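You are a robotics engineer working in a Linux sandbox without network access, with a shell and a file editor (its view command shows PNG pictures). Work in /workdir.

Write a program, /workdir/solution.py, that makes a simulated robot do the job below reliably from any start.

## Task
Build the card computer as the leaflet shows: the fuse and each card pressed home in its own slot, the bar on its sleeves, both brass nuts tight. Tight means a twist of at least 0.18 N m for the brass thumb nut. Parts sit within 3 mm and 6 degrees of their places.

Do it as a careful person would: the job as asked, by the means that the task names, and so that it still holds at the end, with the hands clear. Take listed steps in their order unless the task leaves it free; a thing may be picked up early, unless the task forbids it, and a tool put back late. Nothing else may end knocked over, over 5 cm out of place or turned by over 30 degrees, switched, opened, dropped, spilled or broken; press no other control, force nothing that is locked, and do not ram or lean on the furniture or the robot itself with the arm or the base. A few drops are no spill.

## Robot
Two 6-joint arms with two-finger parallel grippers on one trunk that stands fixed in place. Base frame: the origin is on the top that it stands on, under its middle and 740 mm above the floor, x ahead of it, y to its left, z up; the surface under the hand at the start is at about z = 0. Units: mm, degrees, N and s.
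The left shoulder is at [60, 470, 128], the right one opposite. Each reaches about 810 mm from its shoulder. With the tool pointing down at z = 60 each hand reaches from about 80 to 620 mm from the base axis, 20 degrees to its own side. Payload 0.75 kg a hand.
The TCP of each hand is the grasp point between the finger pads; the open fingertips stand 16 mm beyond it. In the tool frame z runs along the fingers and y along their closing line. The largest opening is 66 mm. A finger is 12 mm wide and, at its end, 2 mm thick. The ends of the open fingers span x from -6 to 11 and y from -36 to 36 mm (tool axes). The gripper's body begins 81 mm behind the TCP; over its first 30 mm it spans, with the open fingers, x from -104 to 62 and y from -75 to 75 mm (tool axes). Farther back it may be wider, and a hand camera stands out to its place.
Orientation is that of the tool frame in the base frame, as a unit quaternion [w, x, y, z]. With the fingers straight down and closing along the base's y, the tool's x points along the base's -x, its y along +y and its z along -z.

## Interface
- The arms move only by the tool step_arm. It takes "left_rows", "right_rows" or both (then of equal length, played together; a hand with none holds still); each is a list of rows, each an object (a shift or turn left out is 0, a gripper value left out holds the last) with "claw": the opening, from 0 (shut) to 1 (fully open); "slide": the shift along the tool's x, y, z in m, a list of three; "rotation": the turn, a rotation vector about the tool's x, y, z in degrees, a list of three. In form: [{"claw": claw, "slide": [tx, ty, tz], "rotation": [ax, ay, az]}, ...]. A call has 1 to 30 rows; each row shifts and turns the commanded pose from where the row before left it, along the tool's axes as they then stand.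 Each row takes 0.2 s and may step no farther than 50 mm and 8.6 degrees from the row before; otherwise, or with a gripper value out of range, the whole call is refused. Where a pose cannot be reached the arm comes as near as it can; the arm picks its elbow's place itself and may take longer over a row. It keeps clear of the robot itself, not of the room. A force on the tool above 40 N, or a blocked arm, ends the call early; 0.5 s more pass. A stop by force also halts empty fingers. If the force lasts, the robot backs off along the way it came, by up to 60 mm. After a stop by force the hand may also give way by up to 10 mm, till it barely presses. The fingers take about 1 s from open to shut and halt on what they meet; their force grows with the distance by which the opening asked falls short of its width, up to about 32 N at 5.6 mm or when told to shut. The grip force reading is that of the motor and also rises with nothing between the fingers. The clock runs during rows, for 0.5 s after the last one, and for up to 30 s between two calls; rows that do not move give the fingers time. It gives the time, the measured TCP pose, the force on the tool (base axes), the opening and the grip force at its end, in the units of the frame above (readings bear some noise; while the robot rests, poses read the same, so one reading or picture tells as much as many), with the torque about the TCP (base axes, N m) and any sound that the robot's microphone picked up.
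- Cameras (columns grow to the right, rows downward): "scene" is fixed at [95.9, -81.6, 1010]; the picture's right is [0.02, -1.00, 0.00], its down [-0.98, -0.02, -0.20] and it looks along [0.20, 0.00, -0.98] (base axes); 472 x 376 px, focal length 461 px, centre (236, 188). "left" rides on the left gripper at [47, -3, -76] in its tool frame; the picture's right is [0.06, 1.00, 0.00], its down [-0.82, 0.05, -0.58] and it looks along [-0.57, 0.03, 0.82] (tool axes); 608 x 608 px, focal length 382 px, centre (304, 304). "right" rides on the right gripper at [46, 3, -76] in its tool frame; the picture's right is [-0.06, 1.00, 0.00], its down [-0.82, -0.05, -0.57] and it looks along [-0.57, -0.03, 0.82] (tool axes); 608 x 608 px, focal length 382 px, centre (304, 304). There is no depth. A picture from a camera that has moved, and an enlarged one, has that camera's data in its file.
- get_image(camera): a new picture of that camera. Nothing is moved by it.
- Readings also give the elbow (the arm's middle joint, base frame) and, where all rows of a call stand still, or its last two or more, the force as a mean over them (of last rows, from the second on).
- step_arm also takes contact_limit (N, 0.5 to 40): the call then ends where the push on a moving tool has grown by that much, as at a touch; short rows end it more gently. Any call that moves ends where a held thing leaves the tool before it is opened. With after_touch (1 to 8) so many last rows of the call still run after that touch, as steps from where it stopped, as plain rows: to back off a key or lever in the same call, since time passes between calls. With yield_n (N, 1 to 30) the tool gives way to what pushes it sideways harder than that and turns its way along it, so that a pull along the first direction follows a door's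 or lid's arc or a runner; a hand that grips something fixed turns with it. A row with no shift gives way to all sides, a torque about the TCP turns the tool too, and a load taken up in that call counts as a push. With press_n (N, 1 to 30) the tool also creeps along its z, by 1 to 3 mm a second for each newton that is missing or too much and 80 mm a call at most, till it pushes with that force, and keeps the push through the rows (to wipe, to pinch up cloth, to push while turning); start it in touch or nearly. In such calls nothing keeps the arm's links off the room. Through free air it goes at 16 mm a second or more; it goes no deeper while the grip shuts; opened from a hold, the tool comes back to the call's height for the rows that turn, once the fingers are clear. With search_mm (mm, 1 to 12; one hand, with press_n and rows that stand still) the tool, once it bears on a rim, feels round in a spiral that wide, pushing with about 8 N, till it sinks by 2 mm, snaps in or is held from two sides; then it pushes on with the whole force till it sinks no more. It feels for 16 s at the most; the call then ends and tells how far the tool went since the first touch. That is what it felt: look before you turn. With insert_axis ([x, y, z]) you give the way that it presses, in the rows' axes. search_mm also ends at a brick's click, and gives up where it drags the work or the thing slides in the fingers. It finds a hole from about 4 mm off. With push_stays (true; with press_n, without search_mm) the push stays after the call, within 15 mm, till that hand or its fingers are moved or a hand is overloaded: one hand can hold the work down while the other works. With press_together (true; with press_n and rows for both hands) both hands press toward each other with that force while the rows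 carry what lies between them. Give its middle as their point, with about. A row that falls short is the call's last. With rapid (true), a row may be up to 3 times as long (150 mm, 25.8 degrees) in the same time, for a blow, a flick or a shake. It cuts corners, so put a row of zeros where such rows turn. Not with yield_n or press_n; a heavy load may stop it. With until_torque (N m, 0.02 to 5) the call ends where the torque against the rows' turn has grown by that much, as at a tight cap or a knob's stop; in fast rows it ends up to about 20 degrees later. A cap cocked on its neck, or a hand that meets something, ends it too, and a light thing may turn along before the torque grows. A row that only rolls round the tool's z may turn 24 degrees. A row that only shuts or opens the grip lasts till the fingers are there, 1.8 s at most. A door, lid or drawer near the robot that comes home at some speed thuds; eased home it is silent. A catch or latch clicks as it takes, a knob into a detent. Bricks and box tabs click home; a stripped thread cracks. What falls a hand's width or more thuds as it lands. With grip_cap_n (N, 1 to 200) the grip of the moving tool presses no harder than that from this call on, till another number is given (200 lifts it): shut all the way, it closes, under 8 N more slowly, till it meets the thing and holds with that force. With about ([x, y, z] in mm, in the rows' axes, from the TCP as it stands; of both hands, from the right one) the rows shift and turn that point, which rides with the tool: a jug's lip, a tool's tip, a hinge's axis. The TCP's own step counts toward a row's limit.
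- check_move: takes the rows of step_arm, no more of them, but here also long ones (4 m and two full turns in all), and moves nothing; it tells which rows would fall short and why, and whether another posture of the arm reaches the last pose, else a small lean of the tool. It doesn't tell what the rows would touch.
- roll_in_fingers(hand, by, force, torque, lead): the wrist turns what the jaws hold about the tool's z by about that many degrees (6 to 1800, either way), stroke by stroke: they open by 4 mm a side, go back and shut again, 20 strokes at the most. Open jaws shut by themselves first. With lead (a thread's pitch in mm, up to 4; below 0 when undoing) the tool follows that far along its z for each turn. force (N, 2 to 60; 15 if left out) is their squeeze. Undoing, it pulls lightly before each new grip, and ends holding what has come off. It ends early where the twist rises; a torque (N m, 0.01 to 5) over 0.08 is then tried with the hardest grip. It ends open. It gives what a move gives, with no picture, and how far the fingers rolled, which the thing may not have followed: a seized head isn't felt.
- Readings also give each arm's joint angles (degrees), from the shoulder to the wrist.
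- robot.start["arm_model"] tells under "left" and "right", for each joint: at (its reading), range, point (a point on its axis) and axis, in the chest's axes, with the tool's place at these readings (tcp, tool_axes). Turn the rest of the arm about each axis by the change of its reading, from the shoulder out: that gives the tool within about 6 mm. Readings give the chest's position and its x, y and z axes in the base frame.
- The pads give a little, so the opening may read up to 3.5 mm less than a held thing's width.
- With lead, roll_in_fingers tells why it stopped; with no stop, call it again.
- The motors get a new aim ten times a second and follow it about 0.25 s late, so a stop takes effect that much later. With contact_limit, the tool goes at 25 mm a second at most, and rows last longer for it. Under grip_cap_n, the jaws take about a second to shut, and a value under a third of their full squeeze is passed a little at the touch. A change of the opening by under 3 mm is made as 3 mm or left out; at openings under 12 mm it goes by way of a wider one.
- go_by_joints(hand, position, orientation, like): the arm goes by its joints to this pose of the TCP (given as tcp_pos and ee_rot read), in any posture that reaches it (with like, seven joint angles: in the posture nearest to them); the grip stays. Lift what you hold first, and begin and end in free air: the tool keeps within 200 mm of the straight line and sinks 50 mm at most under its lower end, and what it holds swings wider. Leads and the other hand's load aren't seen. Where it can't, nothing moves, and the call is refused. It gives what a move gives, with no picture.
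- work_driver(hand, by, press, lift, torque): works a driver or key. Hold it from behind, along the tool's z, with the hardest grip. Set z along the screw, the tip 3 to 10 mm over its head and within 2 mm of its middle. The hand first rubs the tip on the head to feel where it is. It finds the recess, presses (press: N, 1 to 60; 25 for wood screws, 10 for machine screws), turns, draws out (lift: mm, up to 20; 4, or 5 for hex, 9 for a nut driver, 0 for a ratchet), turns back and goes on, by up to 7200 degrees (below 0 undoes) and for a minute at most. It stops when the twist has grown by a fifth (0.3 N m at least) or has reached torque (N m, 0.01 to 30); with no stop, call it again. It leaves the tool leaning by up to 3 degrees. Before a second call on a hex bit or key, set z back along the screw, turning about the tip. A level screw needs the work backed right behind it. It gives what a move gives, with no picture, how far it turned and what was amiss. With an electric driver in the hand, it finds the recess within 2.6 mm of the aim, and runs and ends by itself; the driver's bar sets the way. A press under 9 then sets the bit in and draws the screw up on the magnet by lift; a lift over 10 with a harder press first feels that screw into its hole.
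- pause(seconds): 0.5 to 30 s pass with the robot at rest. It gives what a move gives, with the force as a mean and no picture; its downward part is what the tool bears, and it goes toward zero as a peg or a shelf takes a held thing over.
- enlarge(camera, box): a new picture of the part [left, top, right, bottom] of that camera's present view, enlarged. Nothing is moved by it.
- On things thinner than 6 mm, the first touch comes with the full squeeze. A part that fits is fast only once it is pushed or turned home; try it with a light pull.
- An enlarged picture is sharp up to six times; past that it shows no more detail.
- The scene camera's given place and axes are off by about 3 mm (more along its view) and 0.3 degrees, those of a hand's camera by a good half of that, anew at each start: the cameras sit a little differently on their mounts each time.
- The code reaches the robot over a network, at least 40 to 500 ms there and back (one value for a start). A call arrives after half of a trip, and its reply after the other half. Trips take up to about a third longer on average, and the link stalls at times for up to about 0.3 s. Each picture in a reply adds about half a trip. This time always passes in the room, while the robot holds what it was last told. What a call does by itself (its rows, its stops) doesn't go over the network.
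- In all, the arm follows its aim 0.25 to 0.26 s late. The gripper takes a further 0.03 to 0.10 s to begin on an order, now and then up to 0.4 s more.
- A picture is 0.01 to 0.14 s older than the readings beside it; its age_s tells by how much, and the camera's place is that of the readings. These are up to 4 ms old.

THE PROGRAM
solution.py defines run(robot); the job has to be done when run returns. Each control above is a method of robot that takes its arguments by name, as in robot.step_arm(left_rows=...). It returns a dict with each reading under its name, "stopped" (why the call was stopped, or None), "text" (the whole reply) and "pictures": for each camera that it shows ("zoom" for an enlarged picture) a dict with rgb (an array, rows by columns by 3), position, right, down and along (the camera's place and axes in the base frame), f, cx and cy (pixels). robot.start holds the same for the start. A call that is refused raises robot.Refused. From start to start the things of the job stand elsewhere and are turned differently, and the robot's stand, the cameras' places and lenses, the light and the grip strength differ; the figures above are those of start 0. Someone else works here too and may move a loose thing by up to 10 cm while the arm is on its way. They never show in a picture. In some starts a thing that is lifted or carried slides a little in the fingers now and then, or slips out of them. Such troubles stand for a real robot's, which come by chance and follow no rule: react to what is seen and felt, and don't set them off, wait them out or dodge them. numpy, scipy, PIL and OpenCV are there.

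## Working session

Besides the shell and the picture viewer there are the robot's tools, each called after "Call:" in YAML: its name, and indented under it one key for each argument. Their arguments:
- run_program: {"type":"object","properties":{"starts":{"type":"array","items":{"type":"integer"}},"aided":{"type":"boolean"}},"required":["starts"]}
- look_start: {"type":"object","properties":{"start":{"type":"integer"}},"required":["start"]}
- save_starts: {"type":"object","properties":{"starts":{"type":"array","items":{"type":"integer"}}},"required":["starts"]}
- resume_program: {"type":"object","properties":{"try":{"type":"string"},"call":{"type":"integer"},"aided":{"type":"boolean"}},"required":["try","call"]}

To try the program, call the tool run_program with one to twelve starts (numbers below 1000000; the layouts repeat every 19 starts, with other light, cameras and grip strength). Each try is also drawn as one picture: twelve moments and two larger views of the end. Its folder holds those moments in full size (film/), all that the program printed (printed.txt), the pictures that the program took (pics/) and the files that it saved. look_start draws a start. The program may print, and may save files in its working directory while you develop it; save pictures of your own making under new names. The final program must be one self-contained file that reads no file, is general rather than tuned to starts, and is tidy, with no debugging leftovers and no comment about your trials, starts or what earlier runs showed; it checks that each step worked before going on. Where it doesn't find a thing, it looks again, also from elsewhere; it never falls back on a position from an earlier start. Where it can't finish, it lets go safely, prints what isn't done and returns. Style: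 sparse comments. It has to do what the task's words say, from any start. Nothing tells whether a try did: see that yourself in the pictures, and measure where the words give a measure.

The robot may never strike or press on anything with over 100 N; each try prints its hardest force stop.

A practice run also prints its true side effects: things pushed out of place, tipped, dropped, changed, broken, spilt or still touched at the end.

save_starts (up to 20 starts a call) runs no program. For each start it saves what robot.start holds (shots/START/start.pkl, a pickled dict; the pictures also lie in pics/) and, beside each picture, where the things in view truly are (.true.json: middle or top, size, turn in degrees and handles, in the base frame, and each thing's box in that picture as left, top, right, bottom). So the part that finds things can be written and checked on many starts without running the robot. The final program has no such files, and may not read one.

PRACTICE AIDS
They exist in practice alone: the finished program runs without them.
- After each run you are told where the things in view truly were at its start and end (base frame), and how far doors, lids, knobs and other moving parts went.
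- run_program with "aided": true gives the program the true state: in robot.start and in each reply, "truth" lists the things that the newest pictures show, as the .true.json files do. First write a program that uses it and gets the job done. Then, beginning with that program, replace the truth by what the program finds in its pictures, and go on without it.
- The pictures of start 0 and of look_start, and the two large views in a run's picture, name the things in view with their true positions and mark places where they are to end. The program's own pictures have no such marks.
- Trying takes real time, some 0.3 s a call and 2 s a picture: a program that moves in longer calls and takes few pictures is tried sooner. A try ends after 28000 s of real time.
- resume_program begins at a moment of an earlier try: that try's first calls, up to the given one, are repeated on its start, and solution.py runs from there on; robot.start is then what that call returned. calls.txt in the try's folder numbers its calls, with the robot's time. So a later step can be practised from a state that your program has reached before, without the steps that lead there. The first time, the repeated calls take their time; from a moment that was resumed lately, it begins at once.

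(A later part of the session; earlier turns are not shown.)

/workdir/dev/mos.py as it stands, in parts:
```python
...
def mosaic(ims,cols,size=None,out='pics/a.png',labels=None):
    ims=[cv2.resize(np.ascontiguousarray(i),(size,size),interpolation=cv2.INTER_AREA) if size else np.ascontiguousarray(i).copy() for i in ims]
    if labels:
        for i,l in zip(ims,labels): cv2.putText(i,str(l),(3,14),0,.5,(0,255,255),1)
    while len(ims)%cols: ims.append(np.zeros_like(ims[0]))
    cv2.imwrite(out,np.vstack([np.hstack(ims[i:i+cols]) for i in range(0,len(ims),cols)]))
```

View /workdir/start0/pics/000_scene.png

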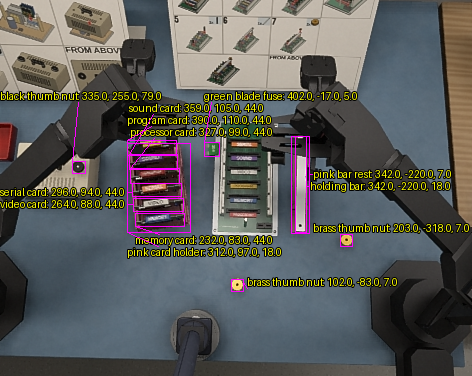

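```bash
cd /workdir && cat dev/e2.py dev/e3.py dev/e4.py dev/e5.py dev/mos.py dev/t2.py dev/reach.py; ls runs/006_start1 runs/006_start1/pics | head -30; python3 -c "
import pickle
L=pickle.load(open('dev/layouts.pkl','rb'))
for k,v in L[1].items(): print(k,v)
"
```

```text
def aim(x,side,target,dist,yaw,tilt):
    T=mk([0,0,0],yaw,tilt); d=T[:3,:3]@np.array([-.36,0,.93]); cam=np.array(target)-d*dist
    T[:3,3]=cam-T[:3,:3]@np.array([46,0,-76.]); return T
def zoom(x,side,target,half,tag):
    p=x.pic(side,tag=tag); d=np.array(target)-p['position']; z=d@p['along']
    u=p['cx']+p['f']*(d@p['right'])/z; v=p['cy']+p['f']*(d@p['down'])/z; h=max(51,half*p['f']/z)
    u=np.clip(u,h,608-h); v=np.clip(v,h,608-h)
    x.pic(side,[int(u-h),int(v-h),int(u+h),int(v+h)],tag=tag)
def run(robot):
    x=X(robot)
    x.go('right',mk([130,-280,120],90,0))
    for o in (1,.75,.5,.25,0,1):
        x.step('right',[{'claw':o}]+[{}]*3); x.pic('right',tag='finger'); x.pic('right',[170,150,440,420],tag='finger')
    x.go('right',mk([200,-250,220],90,0))
    for tag,t,half,views in [
        ('socket',(178,-198,25),30,[(190,0,10),(190,60,10),(190,110,0),(200,-60,0)]),
        ('rodtip',(180,-156,105),15,[(180,60,-10),(180,110,-10),(180,0,0)]),
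        ('fuse',(444,-149,5),30,[(250,90,-15),(250,45,-10),(260,20,0)]),
        ('nut',(236,-366,7),22,[(170,90,0),(170,0,10),(170,-60,-10)]),
        ('bar',(282,-267,20),130,[(250,90,10),(260,0,10),(260,45,10)]),
        ('cards',(215,10,60),110,[(260,90,0),(250,60,-10),(260,20,0),(260,0,-15),(240,110,-10)]),
        ('pegs',(375,85,45),70,[(260,70,-20),(260,90,-25),(260,45,-25)])]:
        for dist,yaw,tilt in views:
            T=aim(x,'right',t,dist,yaw,tilt)
            if T[2,3]<135 and tag not in('nut',): T=aim(x,'right',t,dist+140-T[2,3],yaw,tilt)
            x.go('right',T); zoom(x,'right',t,half,tag)
        T=pose(x.r,'right'); T[2,3]=200; x.go('right',T)
    x.save()
def run(robot):
    x=X(robot); lay=layout(robot); bx,by=lay['board']; rng=np.random.default_rng(1)
    x.go('left',mk([250,380,300],-30,0))
    for yaw,o in ((0,1),(90,1),(45,.2)):
        x.go('right',mk([250,-200,250],yaw,0)); x.step('right',[{'claw':o}]); zoom(x,'scene',(250,-200,320),130,'grip')
    x.step('right',[{'claw':1}])
    for side,s in (('right',-1),('left',1)):
        n=0; sh=np.array([60,470*s,128])
        for k in range(3000):
            if side=='right': yaw=rng.uniform(-10,120); tilt=rng.uniform(-45,20)
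            else: yaw=rng.uniform(-120,-30); tilt=rng.uniform(-45,0)
            T=aim((bx+rng.uniform(-70,70),by+rng.uniform(-30,30),20),rng.uniform(220,400),yaw,tilt)
            w=T[:3,3]-200*T[:3,2]
            if T[2,3]<165 or T[2,3]>300 or not 300<np.linalg.norm(w-sh)<595 or np.hypot(*T[:2,3])<170 or np.hypot(*w[:2])<170: continue
            x.go(side,T); x.pic(side,tag='cal'); n+=1
            if n==(26 if side=='right' else 18): break
        x.go(side,mk([250,380*s,300],-30*s,0))
    x.log[0]['board']=(bx,by)
    x.save()
import pickle
np.set_printoptions(precision=2,suppress=True,linewidth=170)
def run(robot):
    link=Link(robot); a=Arm(link,'right'); f=open('out.txt','w')
    def P(*x): print(*x,file=f,flush=True)
    def st(tag): P(tag,link.state['time'],gap(a.aim,a.reading()),np.array(a.value('wrist_force')))
    for T in (hand_pose([250,-200,200],90,30),hand_pose([150,-300,150],-30,0),hand_pose([400,-150,200],45,10),hand_pose([250,-200,250],0,0)):
        a.play(line(a.aim,T,30)); st('line')
    for T in (hand_pose([250,-200,200],90,30),hand_pose([250,-200,250],0,0)):
        q=Rotation.from_matrix(T[:3,:3]).as_quat()
        r=link.call('go_by_joints',hand='right',position=T[:3,3].tolist(),orientation=np.roll(q,1).tolist()); a.aim=T; st('joints')
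    for T in (hand_pose([180,-150,150],70,0),hand_pose([400,-150,180],45,0),hand_pose([300,-150,140],90,30),hand_pose([330,100,140],90,25)):
        a.play(line(a.aim,raised(T,20),30)); st('arrive')
        q=a.solve(T,a.joints()); J=a.jacobian(q)[1]; down=np.linalg.solve(J,[0,0,-1,0,0,0]); P(q,down)
        back=-np.where(down<0,-1,1)*np.maximum(abs(down)*12,[.6,1,1.2,1.5,1.5,1.5]); d=J@back; P('back',d)
        cmd=T
        for i in range(4):
            a.play([moved(cmd,d)]*2+[moved(cmd,d*k) for k in (.7,.45,.25,.1,0)]); e=gap(T,a.reading()); P('  it',e,gap(a.aim,a.reading())); cmd=moved(cmd,-e)
        link.call('pause',seconds=2); P('  wait',gap(T,a.reading()))
        for i in range(4):
            a.play([raised(a.aim,-1.5),raised(a.aim,-3)]); P('  down',gap(T,a.reading()),np.array(a.value('wrist_force')))
        a.play(line(a.aim,raised(a.aim,60),30))
    a.play(line(a.aim,hand_pose([130,-280,200],60,0),30)); link.call('step_arm',right_rows=[{'claw':0}])
    for lim in (2,4,8):
        a.play(line(a.aim,hand_pose([130,-280,45],60,0),20)); st('above'); z0=a.aim
        s=a.play(line(a.aim,raised(a.aim,-45),3),contact_limit=lim); P(s,a.reading()[:3,3],a.value('wrist_force'),link.state['time']); P([l for l in link.state['text'].split('\n') if not l.startswith(('left','right_','chest'))])
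        for i in range(3): a.play([raised(a.aim,-2)]); st(' more')
        s=a.play([a.aim]*8,press_n=15); st('press'); P(s,[l for l in link.state['text'].split('\n') if not l.startswith(('left','right_','chest'))])
        a.play([]); st('after')
        for i in range(4): a.play([raised(a.aim,4)]); st(' up')
import pickle
np.set_printoptions(precision=1,suppress=True,linewidth=170)
def run(robot):
    link=Link(robot); a=Arm(link,'right'); f=open('out.txt','w')
    def P(*x): print(*x,file=f,flush=True)
    t0=[0]
    def st(tag):
        q=a.solve(a.aim,a.joints()); P(tag,round(link.state['time']-t0[0],1),round(a.aim[2,3],1),gap(a.aim,a.reading())[:3],a.joints()-q,np.array(a.value('wrist_force')),[l for l in link.state['text'].split('\n') if not l.startswith(('left','right','chest','time'))] or ''); t0[0]=link.state['time']
    T=hand_pose([330,100,160],90,25)
    a.play(line(a.aim,T,30)); st('line')
    for i in range(7): a.play([raised(a.aim,-4)]); st('dn')
    for i in range(9): a.play([raised(a.aim,4)]); st('up')
    for i in range(3): a.play([a.aim]); st('still')
    for i in range(5): a.play([raised(a.aim,-4)]); st('dn')
    c=a.aim
    for i in range(3): a.play([raised(c,h) for h in (20,20,14,9,5,2,0)]); st('bounce')
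    for i in range(3): a.play([raised(c,h) for h in (5,5,3,2,1,0)]); st('small bounce')
    for i in range(3): a.play([raised(c,h) for h in (-20,-20,-14,-9,-5,-2,0)]); st('dip')
    for i in range(3): a.play([raised(c,h) for h in (20,-16,13,-10,8,-6,4,-2,0)]); st('dither')
    a.play(line(a.aim,raised(c,100),30)); st('far up')
    a.play(line(a.aim,c,30)); st('far down')
import cv2,numpy as np
def mosaic(ims,cols,size=None,out='pics/a.png',labels=None):
    ims=[cv2.resize(np.ascontiguousarray(i),(size,size),interpolation=cv2.INTER_AREA) if size else np.ascontiguousarray(i).copy() for i in ims]
    if labels:
        for i,l in zip(ims,labels): cv2.putText(i,str(l),(3,14),0,.5,(0,255,255),1)
    while len(ims)%cols: ims.append(np.zeros_like(ims[0]))
    cv2.imwrite(out,np.vstack([np.hstack(ims[i:i+cols]) for i in range(0,len(ims),cols)]))
from lib import *
def chain(m,q):
    T=np.eye(4); out=[]
    for p,a,q0,qi in zip(m['point'],m['axis'],m['at'],q):
        p=np.array(p)+[0,0,128.]; a=np.array(a)
        if norm(a)<.5: continue
        out.append((apply(T,p),T[:3,:3]@a)); R=frame(0,0,0,*(unit(a)*(qi-q0))); R[:3,3]=p-R[:3,:3]@p; T=T@R
    E=np.eye(4); E[:3,:3]=np.array(m['tool_axes']).T; E[:3,3]=np.array(m['tcp'])+[0,0,128.]
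    return T@E,out
for st in (15,7,4):
  out,M=pickle.load(open(f'dev/cal{st}.pkl','rb'))
  for side in ('right','left'):
    F=[];Y=[];fk=[];prev=None
    for cam,r,C,W,B,sc,info in out:
        if cam!=side: continue
        q=np.array(r[side+'_joint angles']); dq=np.zeros(6) if prev is None else np.sign(np.delete(q-prev,2)); prev=q
        if sc<.7: continue
        T=tool_of(r,side); Tk,ax=chain(M[side],q); fk.append(gap(Tk,T))
        Ttrue=inv(W)@inv(B)@W@T; y=gap(T,Ttrue); p=T[:3,3]
        J=np.array([np.r_[np.radians(np.cross(a,p-o)),a] for o,a in ax]).T
        ms=[(ax[1][0]+ax[2][0])/2,(ax[2][0]+ax[4][0])/2,ax[4][0]*.6+.4*p]; w=[.8,.8,.9]; 
        tau=np.array([sum(wi*np.cross(c-o,[0,0,-1])@a for k,(c,wi) in enumerate(zip(ms,w)) if j<=(1,3,5)[k]) for j,(o,a) in enumerate(ax)])/1000
        R=T[:3,:3]; mount=np.zeros((6,6)); mount[:3,:3]=R; mount[3:,3:]=R
        base=np.eye(6); base[:3,3:]=np.radians(np.cross(np.eye(3),p-ax[0][0]).T)
        qq=np.radians(np.delete(q,2))
        F.append(dict(off=J,mount=mount,base=base,sag=J*tau,sgn=J*np.sign(tau.round(3)),dirn=J*dq,gain=J*(qq-np.radians([60,10,80,0,80,0])),sin=np.hstack([J*np.sin(qq),J*np.cos(qq)]))); Y.append(y)
    Y=np.array(Y); print(st,side,len(Y),'fk',np.mean(fk,0),np.std(fk,0),'err',Y.mean(0),Y.std(0))
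    sd=dict(off=[2]*6,mount=[2,2,2,.2,.2,.2],base=[3,3,3,.3,.3,.3],sag=[0,3,3,5,5,5],sgn=[0,0,0,.5,.5,.5],dirn=[.3]*6,gain=[1]*6,sin=[1]*12)
    nz=np.tile([.3,.3,.3,.08,.08,.08],len(Y))
    for keys in (['off','mount'],['off','mount','base'],['off','mount','base','sag'],['off','mount','base','sag','dirn'],['off','mount','base','sag','gain'],['off','mount','base','sag','sgn'],['off','mount','base','sag','dirn','sgn','gain']):
        A=np.vstack([np.hstack([f[k] for k in keys]) for f in F])*np.concatenate([sd[k] for k in keys])/nz[:,None]; b=Y.ravel()/nz
        x=np.linalg.solve(A.T@A+np.eye(A.shape[1]),A.T@b); res=[]
        for i in range(len(Y)):
            m=np.ones(len(b),bool); m[6*i:6*i+6]=0; xi=np.linalg.solve(A[m].T@A[m]+np.eye(A.shape[1]),A[m].T@b[m]); res.append(((b-A@xi)*nz)[~m])
        print('   ',' '.join(keys[2:]).ljust(26),np.std(res,0))
    x=x*np.concatenate([sd[k] for k in keys]); print('    ',{k:x[6*i:6*i+6] for i,k in enumerate(keys)}.__repr__().replace('array','').replace(' ',''))
    if side=='right' and st in (15,7):
        keys=['off','mount','base','sag']; A=np.vstack([np.hstack([f[k] for k in keys]) for f in F])*np.concatenate([sd[k] for k in keys])/nz[:,None]
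        x=np.linalg.solve(A.T@A+np.eye(A.shape[1]),A.T@b); res=((b-A@x)*nz).reshape(-1,6)
        qs=[o[1]['right_joint angles'] for o in out if o[0]==side and o[5]>=.7]
        for i in np.argsort([q[4] for q in qs]): print('#',res[i],np.linalg.solve(F[i]['off'],res[i]),qs[i],np.sign((F[i]['dirn']*F[i]['off']).sum(0)).astype(int))
import json,pickle,numpy as np
from scipy.spatial.transform import Rotation as Ro
B={i:(340,-100) for i in range(19)}; B.update({1:(290,-150),4:(290,-150),18:(290,-150),5:(240,-150),7:(340,-200),16:(340,-200),11:(290,-200)})
def get(i):
    seen={}
    for j in (i,i+19):
      for c in ['scene','left','right']:
        for th in json.load(open(f'shots/{j}/pics/000_{c}.true.json'))['things']: 
            l=seen.setdefault(th['name'],[])
            if all(np.linalg.norm(np.subtract(th['centre'],o['centre']))>5 for o in l): l.append(th)
    return seen
if __name__=='__main__':
    m=pickle.load(open('shots/0/start.pkl','rb'))['arm_model']['right']; P=np.array(m['point'])
    L1,L2,L3=np.linalg.norm(P[3]-P[1]),np.linalg.norm(P[5]-P[3]),np.linalg.norm(m['tcp']-P[5]); print(L1,L2,L3)
    Rm=L1+L2-12
    def ok(s,p,d,t):
        w=np.array(p,float)+L3*np.r_[np.sin(np.radians(t))*np.array(d),np.cos(np.radians(t))]; return np.linalg.norm(w-[60,470*s,128])<Rm
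    names='processor memory program video sound serial'.split()
    for i in range(19):
        T=get(i); out=[]
        for k,n in enumerate(names):
            c=T[n+' card'][0]; y=np.radians(c['yaw']); r=[]
            for s in (1,-1):
                d=-s*np.array([np.cos(y),np.sin(y)])
                r.append(next((t for t in range(0,91,5) if ok(s,c['centre'][:2]+[125],d,t) and ok(s,[B[i][0]+(k-2.5)*32,B[i][1],150],[0,s],t)),99))
            out.append('%2d/%2d'%tuple(r))
        for sl in T['spacer sleeve']:
          for X in (-112,112):
            r=[]
            for s in (1,-1):
                f=lambda p:(np.array([60,470*s])-p[:2])/np.linalg.norm(np.array([60,470*s])-p[:2])
                a=sl['centre'][:2]+[120]; b=[B[i][0]+X,B[i][1],190]
                r.append(next((t for t in range(0,91,5) if ok(s,a,f(a),t) and ok(s,b,f(b),t)),99))
            out.append('| %2d/%2d'%tuple(r))
        print('%2d'%i,' '.join(out))
runs/006_start1:
calls.txt
film
film.png
log.pkl
pics
printed.txt
solution.py

runs/006_start1/pics:
000_left.json
000_left.png
000_right.json
000_right.png
000_scene.json
000_scene.png
004_right.json
004_right.png
005_zoom.json
005_zoom.png
007_right.json
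007_right.png
008_zoom.json
008_zoom.png
010_right.json
010_right.png
012_zoom.json
012_zoom.png
014_right.json
014_right.png
holding bar [{'name': 'holding bar', 'centre': [282.0, -267.0, 18.0], 'size': [20.0, 248.0, 8.0], 'yaw': -89.0, 'tilt': 0, 'foot_top_z': [14.0, 22.0], 'box': [253, 225, 315, 259]}]
spacer sleeve [{'name': 'spacer sleeve', 'centre': [382.0, 119.0, 46.0], 'size': [14.0, 14.0, 81.0], 'yaw': 74.0, 'tilt': 0, 'foot_top_z': [6.0, 87.0], 'box': [237, 117, 242, 140]}, {'name': 'spacer sleeve', 'centre': [369.0, 74.0, 46.0], 'size': [14.0, 14.0, 81.0], 'yaw': 74.0, 'tilt': 0, 'foot_top_z': [6.0, 87.0], 'box': [240, 128, 245, 151]}]
processor card [{'name': 'processor card', 'centre': [231.0, 17.0, 44.0], 'size': [100.0, 12.0, 76.0], 'yaw': -92.0, 'tilt': 2, 'foot_top_z': [6.0, 82.0], 'box': [199, 151, 214, 185]}]
memory card [{'name': 'memory card', 'centre': [135.0, 20.0, 44.0], 'size': [100.0, 12.0, 76.0], 'yaw': -92.0, 'tilt': 2, 'foot_top_z': [6.0, 82.0], 'box': [166, 162, 180, 195]}]
program card [{'name': 'program card', 'centre': [295.0, 14.0, 44.0], 'size': [100.0, 12.0, 76.0], 'yaw': -92.0, 'tilt': 2, 'foot_top_z': [6.0, 82.0], 'box': [220, 145, 235, 177]}]
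video card [{'name': 'video card', 'centre': [167.0, 19.0, 44.0], 'size': [100.0, 12.0, 76.0], 'yaw': -92.0, 'tilt': 2, 'foot_top_z': [6.0, 82.0], 'box': [177, 158, 191, 191]}]
sound card [{'name': 'sound card', 'centre': [263.0, 15.0, 44.0], 'size': [100.0, 12.0, 76.0], 'yaw': -92.0, 'tilt': 2, 'foot_top_z': [6.0, 82.0], 'box': [210, 148, 225, 181]}]
serial card [{'name': 'serial card', 'centre': [199.0, 18.0, 44.0], 'size': [100.0, 12.0, 76.0], 'yaw': -92.0, 'tilt': 2, 'foot_top_z': [6.0, 82.0], 'box': [188, 154, 203, 188]}]
green blade fuse [{'name': 'green blade fuse', 'centre': [444.0, -149.0, 4.0], 'size': [29.0, 9.0, 33.0], 'yaw': -174.0, 'tilt': 90, 'foot_top_z': [0.0, 9.0], 'box': [295, 188, 310, 200]}]
brass thumb nut [{'name': 'brass thumb nut', 'centre': [420.0, -356.0, 7.0], 'size': [25.0, 25.0, 13.0], 'yaw': 129.0, 'tilt': 0, 'foot_top_z': [0.0, 13.0], 'box': [331, 250, 342, 260]}, {'name': 'brass thumb nut', 'centre': [236.0, -366.0, 7.0], 'size': [25.0, 25.0, 13.0], 'yaw': 38.0, 'tilt': 0, 'foot_top_z': [0.0, 13.0], 'box': [268, 282, 279, 293]}]
black thumb nut [{'name': 'black thumb nut', 'centre': [285.0, 321.0, 79.0], 'size': [25.0, 25.0, 13.0], 'yaw': -90.0, 'tilt': 0, 'foot_top_z': [73.0, 86.0], 'box': [178, 85, 187, 92]}]
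red scrap tray [{'name': 'red scrap tray', 'centre': [355.0, 432.0, 14.0], 'size': [100.0, 84.0, 28.0], 'yaw': -90.0, 'tilt': 0, 'foot_top_z': [0.0, 28.0], 'box': [174, 64, 208, 89]}]
pink bar rest [{'name': 'pink bar rest', 'centre': [282.0, -267.0, 7.0], 'size': [36.0, 250.0, 14.0], 'yaw': -89.0, 'tilt': 0, 'foot_top_z': [0.0, 14.0], 'box': [232, 231, 316, 274]}]
burnt regulator module [{'name': 'burnt regulator module', 'centre': [240.0, 412.0, 29.0], 'size': [38.0, 20.0, 46.0], 'yaw': -90.0, 'tilt': 0, 'foot_top_z': [6.0, 52.0], 'box': [155, 79, 165, 95]}]
power supply leaflet [{'name': 'power supply leaflet', 'centre': [564.0, 312.0, 133.0], 'size': [420.0, 193.0, 265.0], 'yaw': -90.0, 'tilt': 0, 'foot_top_z': [0.0, 265.0], 'box': [0, 126, 190, 314]}]
board (290, -150)
```

```bash
cd /workdir/dev && cat > v1.py <<'E'
import pickle,sys,numpy as np,cv2
from mos import mosaic
L=pickle.load(open(sys.argv[1],'rb'))['log']
idx=[int(a) for a in sys.argv[4:]]
g=lambda im:(255*(im[:,:,::-1]/255)**.75).astype(np.uint8)
mosaic([g(L[i]['rgb']) for i in idx],int(sys.argv[2]),int(sys.argv[3]),out='/workdir/pics/a.png',labels=idx)
E
python3 v1.py ../runs/006_start1/log.pkl 3 520 45 47 49 51 53 44
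```

```text
(no output)
```

View /workdir/pics/a.png

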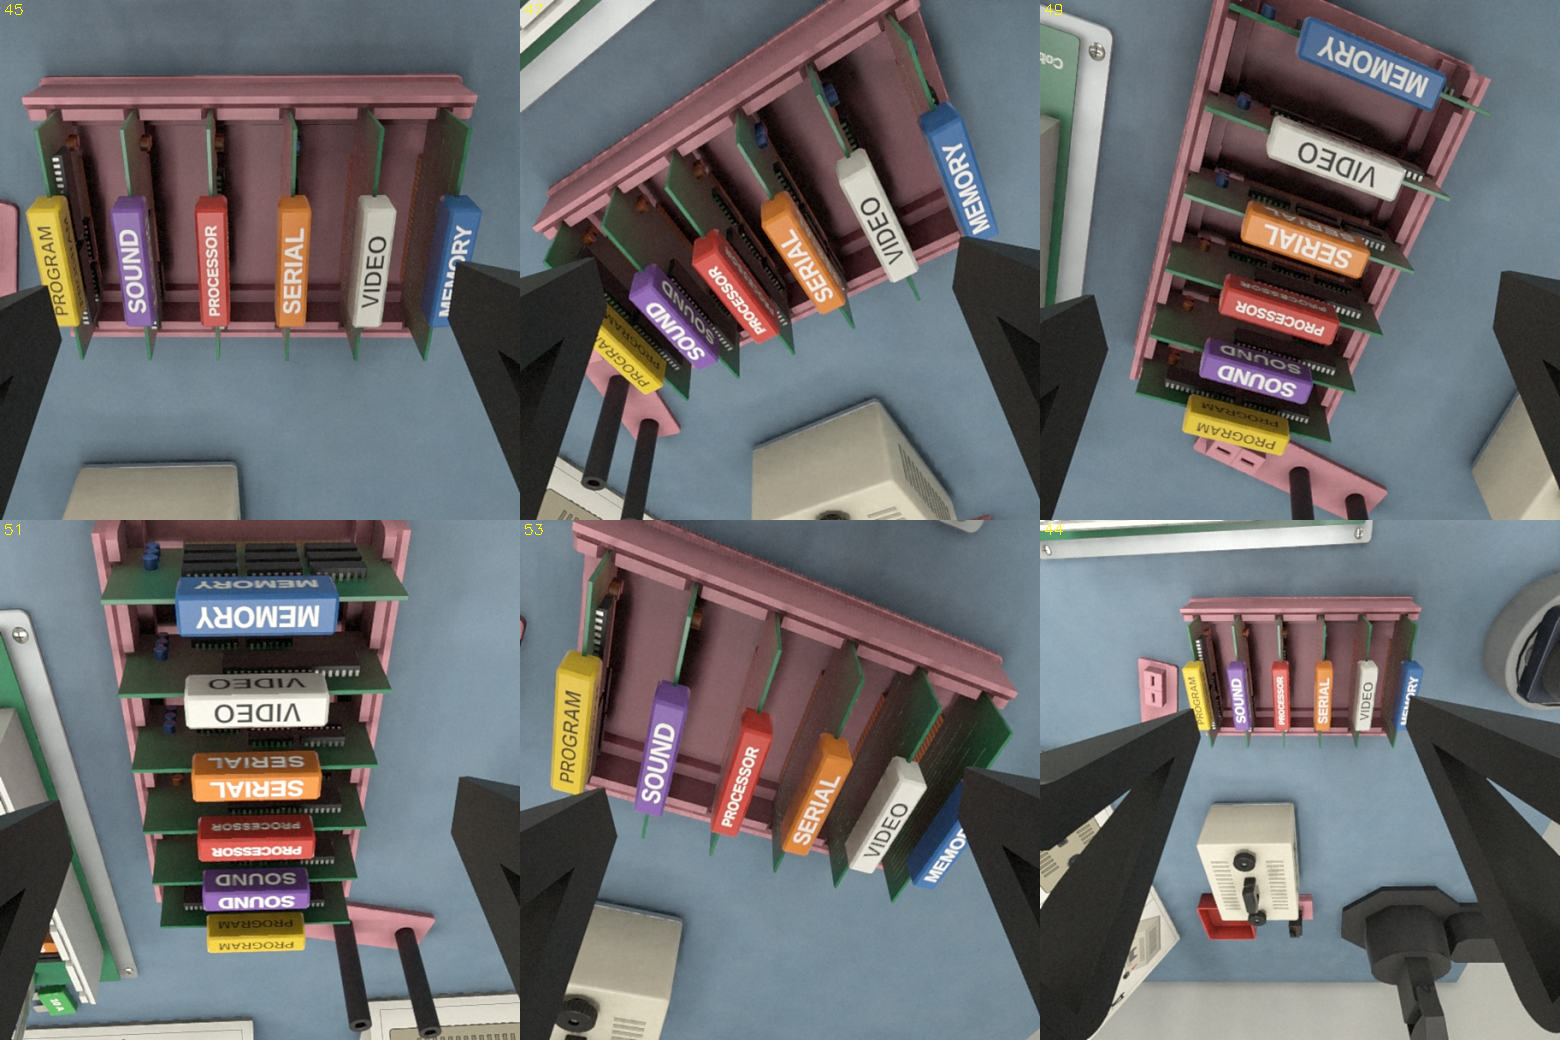

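```bash
cd /workdir/dev && python3 v1.py ../runs/006_start1/log.pkl 5 390 13 15 17 19 21 27 29 31 33 35 37 39 43 55 57 59 23 25 1 9
```

```text
(no output)
```

View /workdir/pics/a.png

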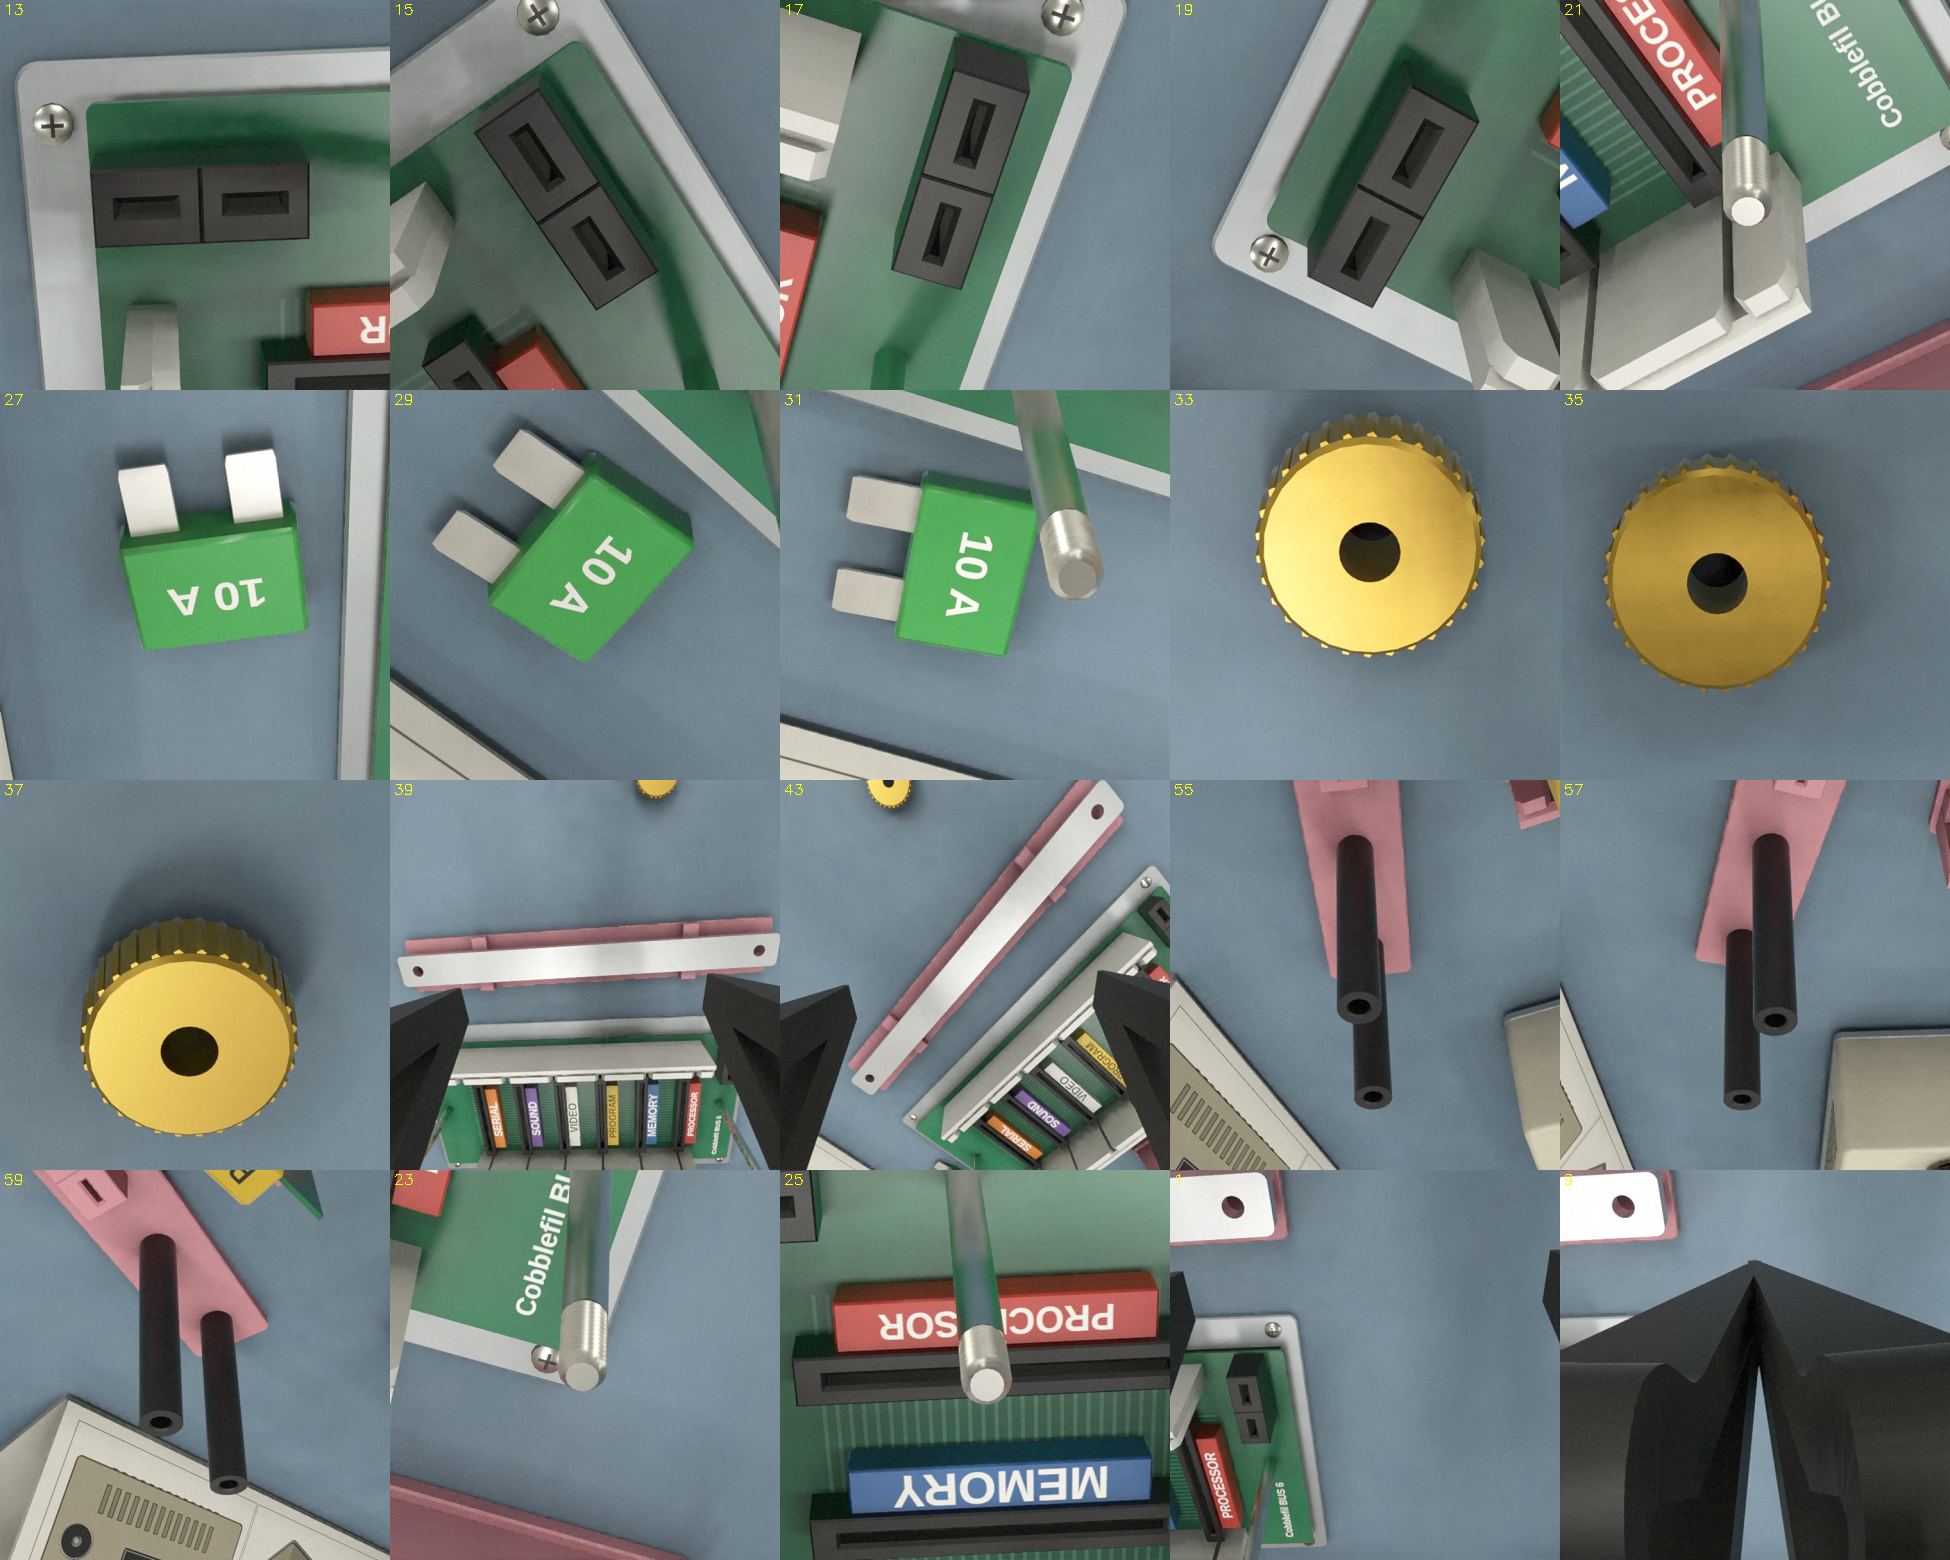

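```bash
cd /workdir && cat runs/009_start1/out.txt | cut -c1-170; echo; cat runs/008_start1/out.txt | cut -c1-200 | head -60
```

```text
line 4.1 160.0 [ 2.5 -0.9  0.4] [-0.1  0.5 -1.  -0.5  0.8  0.2] [ 0.1 -0.4  0.6] 
dn 1.1 156.0 [ 2.1 -0.7 -7.7] [-0.   0.6  0.1 -0.5  0.   0.2] [3.2 6.2 2.1] 
dn 1.1 152.0 [ 2.3 -0.3 -9.4] [-0.   0.9 -0.  -0.6 -0.1  0.2] [4.4 7.1 2.7] 
dn 1.2 148.0 [ 2.3 -0.4 -9.6] [-0.   1.1 -0.3 -0.6  0.2  0.3] [4.3 7.1 3. ] 
dn 1.1 144.0 [  2.2  -0.6 -11.8] [-0.   1.2 -0.3 -0.7  0.1  0.3] [5.6 7.6 2.1] 
dn 1.1 140.0 [  2.   -0.7 -12.6] [-0.   1.3 -0.3 -0.7  0.3  0.3] [2.3 4.6 1.5] 
dn 1.2 136.0 [  2.3  -0.3 -10.6] [ 0.1  1.4 -0.8 -0.7  0.4  0.3] [4.3 8.  1.7] 
dn 1.2 132.0 [  1.6  -0.6 -13.9] [ 0.1  1.4 -0.2 -0.8  0.2  0.3] [6.3 9.3 1.9] 
up 1.1 136.0 [  1.5  -0.8 -15.9] [ 0.1  1.4  0.2 -0.7 -0.2  0.1] [-1.8 -4.4 -3.3] 
up 1.1 140.0 [  1.8  -0.3 -13. ] [ 0.1  1.2 -0.  -0.6 -0.   0. ] [-1.4 -2.9 -2.7] 
up 1.2 144.0 [  1.5   0.3 -11.5] [ 0.1  1.1 -0.1 -0.6 -0.1 -0.1] [ 1.3  0.5 -0.2] 
up 1.1 148.0 [  1.   -0.2 -11.6] [ 0.1  1.   0.3 -0.5 -0.1  0. ] [-3.2 -4.7 -3.1] 
up 1.1 152.0 [ 1.1  0.4 -8.2] [ 0.1  0.7 -0.  -0.5 -0.2 -0.1] [-1.5 -2.4 -0.4] 
up 1.2 156.0 [ 0.9  0.  -6.6] [ 0.1  0.5  0.1 -0.4 -0.1  0. ] [-4.  -8.1 -3.1] 
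up 1.1 160.0 [ 1.   0.  -5.2] [ 0.1  0.3  0.3 -0.5 -0.2 -0. ] [-4.  -7.7 -3.2] 
up 1.1 164.0 [1.2 0.7 0.4] [ 0.1  0.4 -0.8 -0.4  0.2  0. ] [-5.8 -9.4 -3.2] 
up 1.1 168.0 [1.4 0.6 0.7] [ 0.1  0.4 -0.9 -0.5  0.3  0.1] [ -5.1 -10.   -3. ] 
still 1.2 168.0 [1.3 0.7 0.7] [ 0.1  0.4 -0.9 -0.5  0.3  0.1] [-4.7 -9.5 -2.6] 
still 1.1 168.0 [1.3 0.8 0.8] [ 0.1  0.4 -1.  -0.5  0.4  0.1] [-4.9 -8.5 -2.8] 
still 1.2 168.0 [1.3 0.9 0.8] [ 0.1  0.4 -1.  -0.5  0.4  0.1] [-4.2 -7.5 -1.7] 
dn 1.1 164.0 [ 0.9  0.5 -3.5] [ 0.1  0.7 -0.9 -0.5  0.5  0.2] [2.5 5.2 3. ] 
dn 1.1 160.0 [  1.2   0.  -11.4] [ 0.1  0.9  0.1 -0.6 -0.1  0.2] [3.3 6.6 2.3] 
dn 1.1 156.0 [  1.3   0.4 -12.1] [ 0.1  1.2 -0.2 -0.6  0.1  0.2] [4.  8.4 2.3] 
dn 1.2 152.0 [  1.5   0.4 -12.2] [ 0.1  1.4 -0.6 -0.7  0.3  0.3] [4.5 7.2 1.3] 
dn 1.1 148.0 [  1.7   0.5 -12.9] [ 0.1  1.6 -0.7 -0.7  0.4  0.3] [5.1 8.8 2.5] 
bounce 2.3 148.0 [  1.5   0.1 -14.8] [ 0.1  1.6 -0.3 -0.6  0.2  0.2] [6.  8.2 2.4] 
bounce 2.4 148.0 [ 1.8  1.1 -9.8] [ 0.1  1.6 -1.3 -0.7  0.7  0.3] [4.5 7.  2.4] 
bounce 2.3 148.0 [  1.4   0.5 -13.2] [ 0.1  1.6 -0.6 -0.7  0.4  0.3] [4.5 9.3 2.5] 
small bounce 2.2 148.0 [ 1.4  0.9 -8.6] [ 0.1  1.6 -1.5 -0.7  0.9  0.3] [2.5 2.5 1.3] 
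small bounce 2.1 148.0 [ 1.7  1.  -9.5] [ 0.1  1.6 -1.2 -0.7  0.7  0.4] [4.8 7.7 1.9] 
small bounce 2.2 148.0 [  1.2   0.6 -11.7] [ 0.1  1.5 -0.8 -0.6  0.5  0.3] [4.  8.3 2.3] 
dip 2.3 148.0 [  0.7   0.3 -14.6] [ 0.1  1.5 -0.1 -0.5 -0.   0. ] [-3.  -4.8 -3.3] 
dip 2.3 148.0 [  0.6   0.7 -14. ] [ 0.1  1.4 -0.2 -0.5 -0.   0. ] [ 0.  -0.7 -0.8] 
dip 2.4 148.0 [  1.    0.8 -12.6] [ 0.1  1.4 -0.3 -0.5  0.1  0.1] [-0.9 -1.6 -2.1] 
dither 2.7 148.0 [  1.    0.5 -12.1] [ 0.2  1.4 -0.4 -0.6  0.3  0.1] [1.8 3.7 0.6] 
dither 2.7 148.0 [  1.    0.4 -10.7] [ 0.1  1.4 -0.7 -0.6  0.5  0.1] [-2.4 -5.5 -2.4] 
dither 2.7 148.0 [  1.2   0.6 -10.4] [ 0.1  1.3 -0.6 -0.6  0.3  0.1] [2.6 4.2 1. ] 

line 4.1 [ 1.4   0.3  -1.8  -0.51  0.04 -0.16] [3.5 2.9 1.4]
line 9.2 [ 1.4   2.1  -0.5   0.04 -0.72  0.34] [1.5 3.5 0.6]
line 12.8 [-2.   -0.2   1.4  -0.24 -0.41 -0.05] [-4.3 -3.6 -1.9]
line 15.4 [ 4.2   3.   -5.4  -0.69 -0.34  0.23] [3.  4.6 1.2]
joints 17.7 [ 0.    0.8  -8.   -1.34  1.34  0.02] [2.6 3.7 1.3]
joints 20.1 [-0.3  -1.7  -4.4  -0.46  0.46 -0.11] [-2.3 -4.  -2.7]
arrive 23.4 [-0.6  -1.3  -0.4  -0.07  0.09 -0.52] [0.9 0.2 3.7]
[ 69.44  -1.29 106.63   0.    74.72  -0.61] [-0.    0.05  0.14 -0.   -0.19 -0.  ]
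back [-8.13  2.88 14.41  0.89  1.21 -1.3 ]
  it [-2.6  -0.2  -0.9  -0.26  0.38  0.05] [-2.6  -0.2  -0.9  -0.26  0.38  0.05]
  it [ 0.5  -0.2  -1.   -0.09 -0.07  0.05] [-2.1  -0.4  -1.9  -0.36  0.31  0.1 ]
  it [-0.2   0.2  -1.   -0.07  0.09 -0.52] [-2.3  -0.2  -2.9  -0.42  0.41 -0.42]
  it [ 0.9   0.4   0.1  -0.09 -0.07  0.21] [-1.4   0.2  -2.8  -0.52  0.34 -0.21]
  wait [ 0.9   0.   -0.4  -0.09 -0.07  0.05]
  down [ 1.   -0.1  -2.6  -0.03 -0.16  0.05] [-0.5  0.7  2. ]
  down [ 1.8  -0.2  -5.2   0.29 -0.22  0.05] [1.  1.1 2.8]
  down [ 2.    0.1  -6.7   0.2  -0.28  0.05] [0.9 0.4 1.9]
  down [  1.6   -0.5  -10.5    0.2   -0.28   0.05] [0.1 0.7 3.8]
arrive 44.6 [-2.   -1.3  -8.5  -0.77  0.67  0.28] [-6.  -5.  -3.2]
[43.27 21.92 68.88  0.   89.26 -1.77] [-0.    0.    0.19 -0.   -0.19 -0.  ]
back [-7.57  6.77 19.85  1.75  0.33 -0.92]
  it [-1.6   0.6  -4.9  -0.26  0.64 -0.33] [-1.6   0.6  -4.9  -0.26  0.64 -0.33]
  it [ 0.9   0.7   0.   -0.26  0.02  0.28] [-0.7   1.3  -4.9  -0.52  0.65 -0.05]
  it [-0.9  -0.6  -6.1  -0.33  0.49  0.18] [ -1.6    0.7  -11.    -0.84   1.14   0.13]
  it [ 1.1   0.1  -3.6  -0.04  0.11 -0.08] [ -0.5    0.8  -14.6   -0.88   1.25   0.05]
  wait [ 1.1  -0.2  -3.7  -0.04  0.11 -0.23]
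  down [ 1.   -0.3  -6.6  -0.04  0.11 -0.23] [4.4 3.3 1.8]
  down [ 0.7  -0.6  -9.4  -0.04  0.11 -0.23] [3.6 3.7 1. ]
  down [  1.1   -0.3  -11.3    0.04  -0.11  -0.23] [3.  4.1 1.9]
  down [  1.2   -0.5  -13.5   -0.     0.    -0.23] [-2.1 -2.1 -1.8]
arrive 66.0 [  0.5    0.2  -13.8   -1.59   1.28  -0.08] [3.8 3.5 0. ]
[ 42.54  -1.91 114.78  28.87  49.64 -63.05] [-0.    0.07  0.12  0.08 -0.17 -0.12]
back [-2.71  1.38 12.05 -0.3  -0.4   0.79]
  it [-1.4  -0.3  -3.9  -0.34  0.25  0.32] [-1.4  -0.3  -3.9  -0.34  0.25  0.32]
  it [ 0.6   0.2  -2.1  -0.41  0.1  -0.06] [-0.8  -0.1  -6.   -0.75  0.35  0.26]
  it [-0.4  -0.3  -1.2   0.18  0.33  0.01] [-1.2  -0.4  -7.2  -0.57  0.68  0.27]
  it [ 1.    1.3   1.4  -0.08 -0.28  0.09] [-0.2   0.9  -5.8  -0.66  0.41  0.36]
  wait [ 0.9   0.9   0.9  -0.08 -0.23 -0.06]
  down [ 1.    0.9   0.   -0.   -0.31 -0.08] [1.6 1.9 2.5]
  down [ 0.1  -0.1  -3.    0.08 -0.23 -0.06] [1.2 0.4 1.6]
  down [ 1.   -0.1  -4.2   0.33 -0.49 -0.05] [-0.1  0.   2.4]
  down [ 1.   -0.4  -6.8   0.33 -0.49 -0.05] [0.2 0.6 2.6]
arrive 87.6 [  2.    -2.5  -10.6   -0.84   0.37  -0.17] [ -6.3 -10.6  -2.7]
[ 60.93  45.98  38.74  12.35  73.53 -30.35] [-0.   -0.04  0.26  0.01 -0.22 -0.05]
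back [-2.07  0.9   4.99 -1.13 -0.51 -0.34]
  it [  0.3   -0.6  -17.7   -1.57   0.59  -0.04] [  0.3   -0.6  -17.7   -1.57   0.59  -0.04]
  it [ -0.9    0.3  -13.6   -1.33   0.51  -0.05] [ -0.6   -0.3  -31.3   -2.9    1.1   -0.09]
  it [ 0.8   0.4  -1.9  -0.09  0.22  0.13] [  0.2    0.1  -33.2   -2.99   1.31   0.05]
  it [-0.5   0.3   0.6  -0.09 -0.22 -0.13] [ -0.3    0.4  -32.6   -3.08   1.11  -0.1 ]
  wait [-0.2   0.    1.1  -0.01 -0.14 -0.11]
  down [-0.3  -0.4  -3.6  -0.01 -0.14 -0.11] [ 6.  12.   1.6]
  down [-0.4  -1.1  -6.3  -0.01 -0.14 -0.11] [ 6.2 12.   0.8]
  down [-0.1  -1.   -9.6  -0.01 -0.26 -0.31] [ 6.8 12.2  1.1]
  down [-0.4  -0.6  -9.8   0.16 -0.28 -0.23] [ 1.9  3.3 -1.7]
above 115.0 [ 0.1  -1.4  -3.1   0.06 -0.1  -0.1 ] [-1.6  0.8  3.2]
stopped in row 11 (right hand): the force on the tool changed by as much as was asked; the commanded pose now lies on the row's line, as far along as the tool got [ 130.1 -280.7   16.1] [-0.2, -0.3, 3
['time: 117.9', "right joints allow a turn about the tool's z of: [160.0, -180.0]", "stopped in row 11 (right hand): the force on the tool changed by as much as was asked; the commanded pose now lies 
 more 119.0 [0.1 0.  2.  0.  0.  0. ] [-1.5 -1.6 10.9]
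 more 120.2 [0.1 0.  3.9 0.  0.  0. ] [-2.2 -6.4 26.3]
 more 121.5 [0. 0. 0. 0. 0. 0.] [-0.4  0.4 -0.7]
```

```bash
cd /workdir/dev && cat > v2.py <<'E'
import pickle,sys,numpy as np,cv2
from mos import mosaic
L=pickle.load(open('../runs/006_start1/log.pkl','rb'))['log']
g=lambda im:(255*(im[:,:,::-1]/255)**.45).astype(np.uint8)
mosaic([g(L[i]['rgb']) for i in (0,2,4,6,5,7)],3,608,out='/workdir/pics/a.png',labels=[L[i]['r']['right_gripper_width'] for i in (0,2,4,6,5,7)])
E
python3 v2.py
```

```text
(no output)
```

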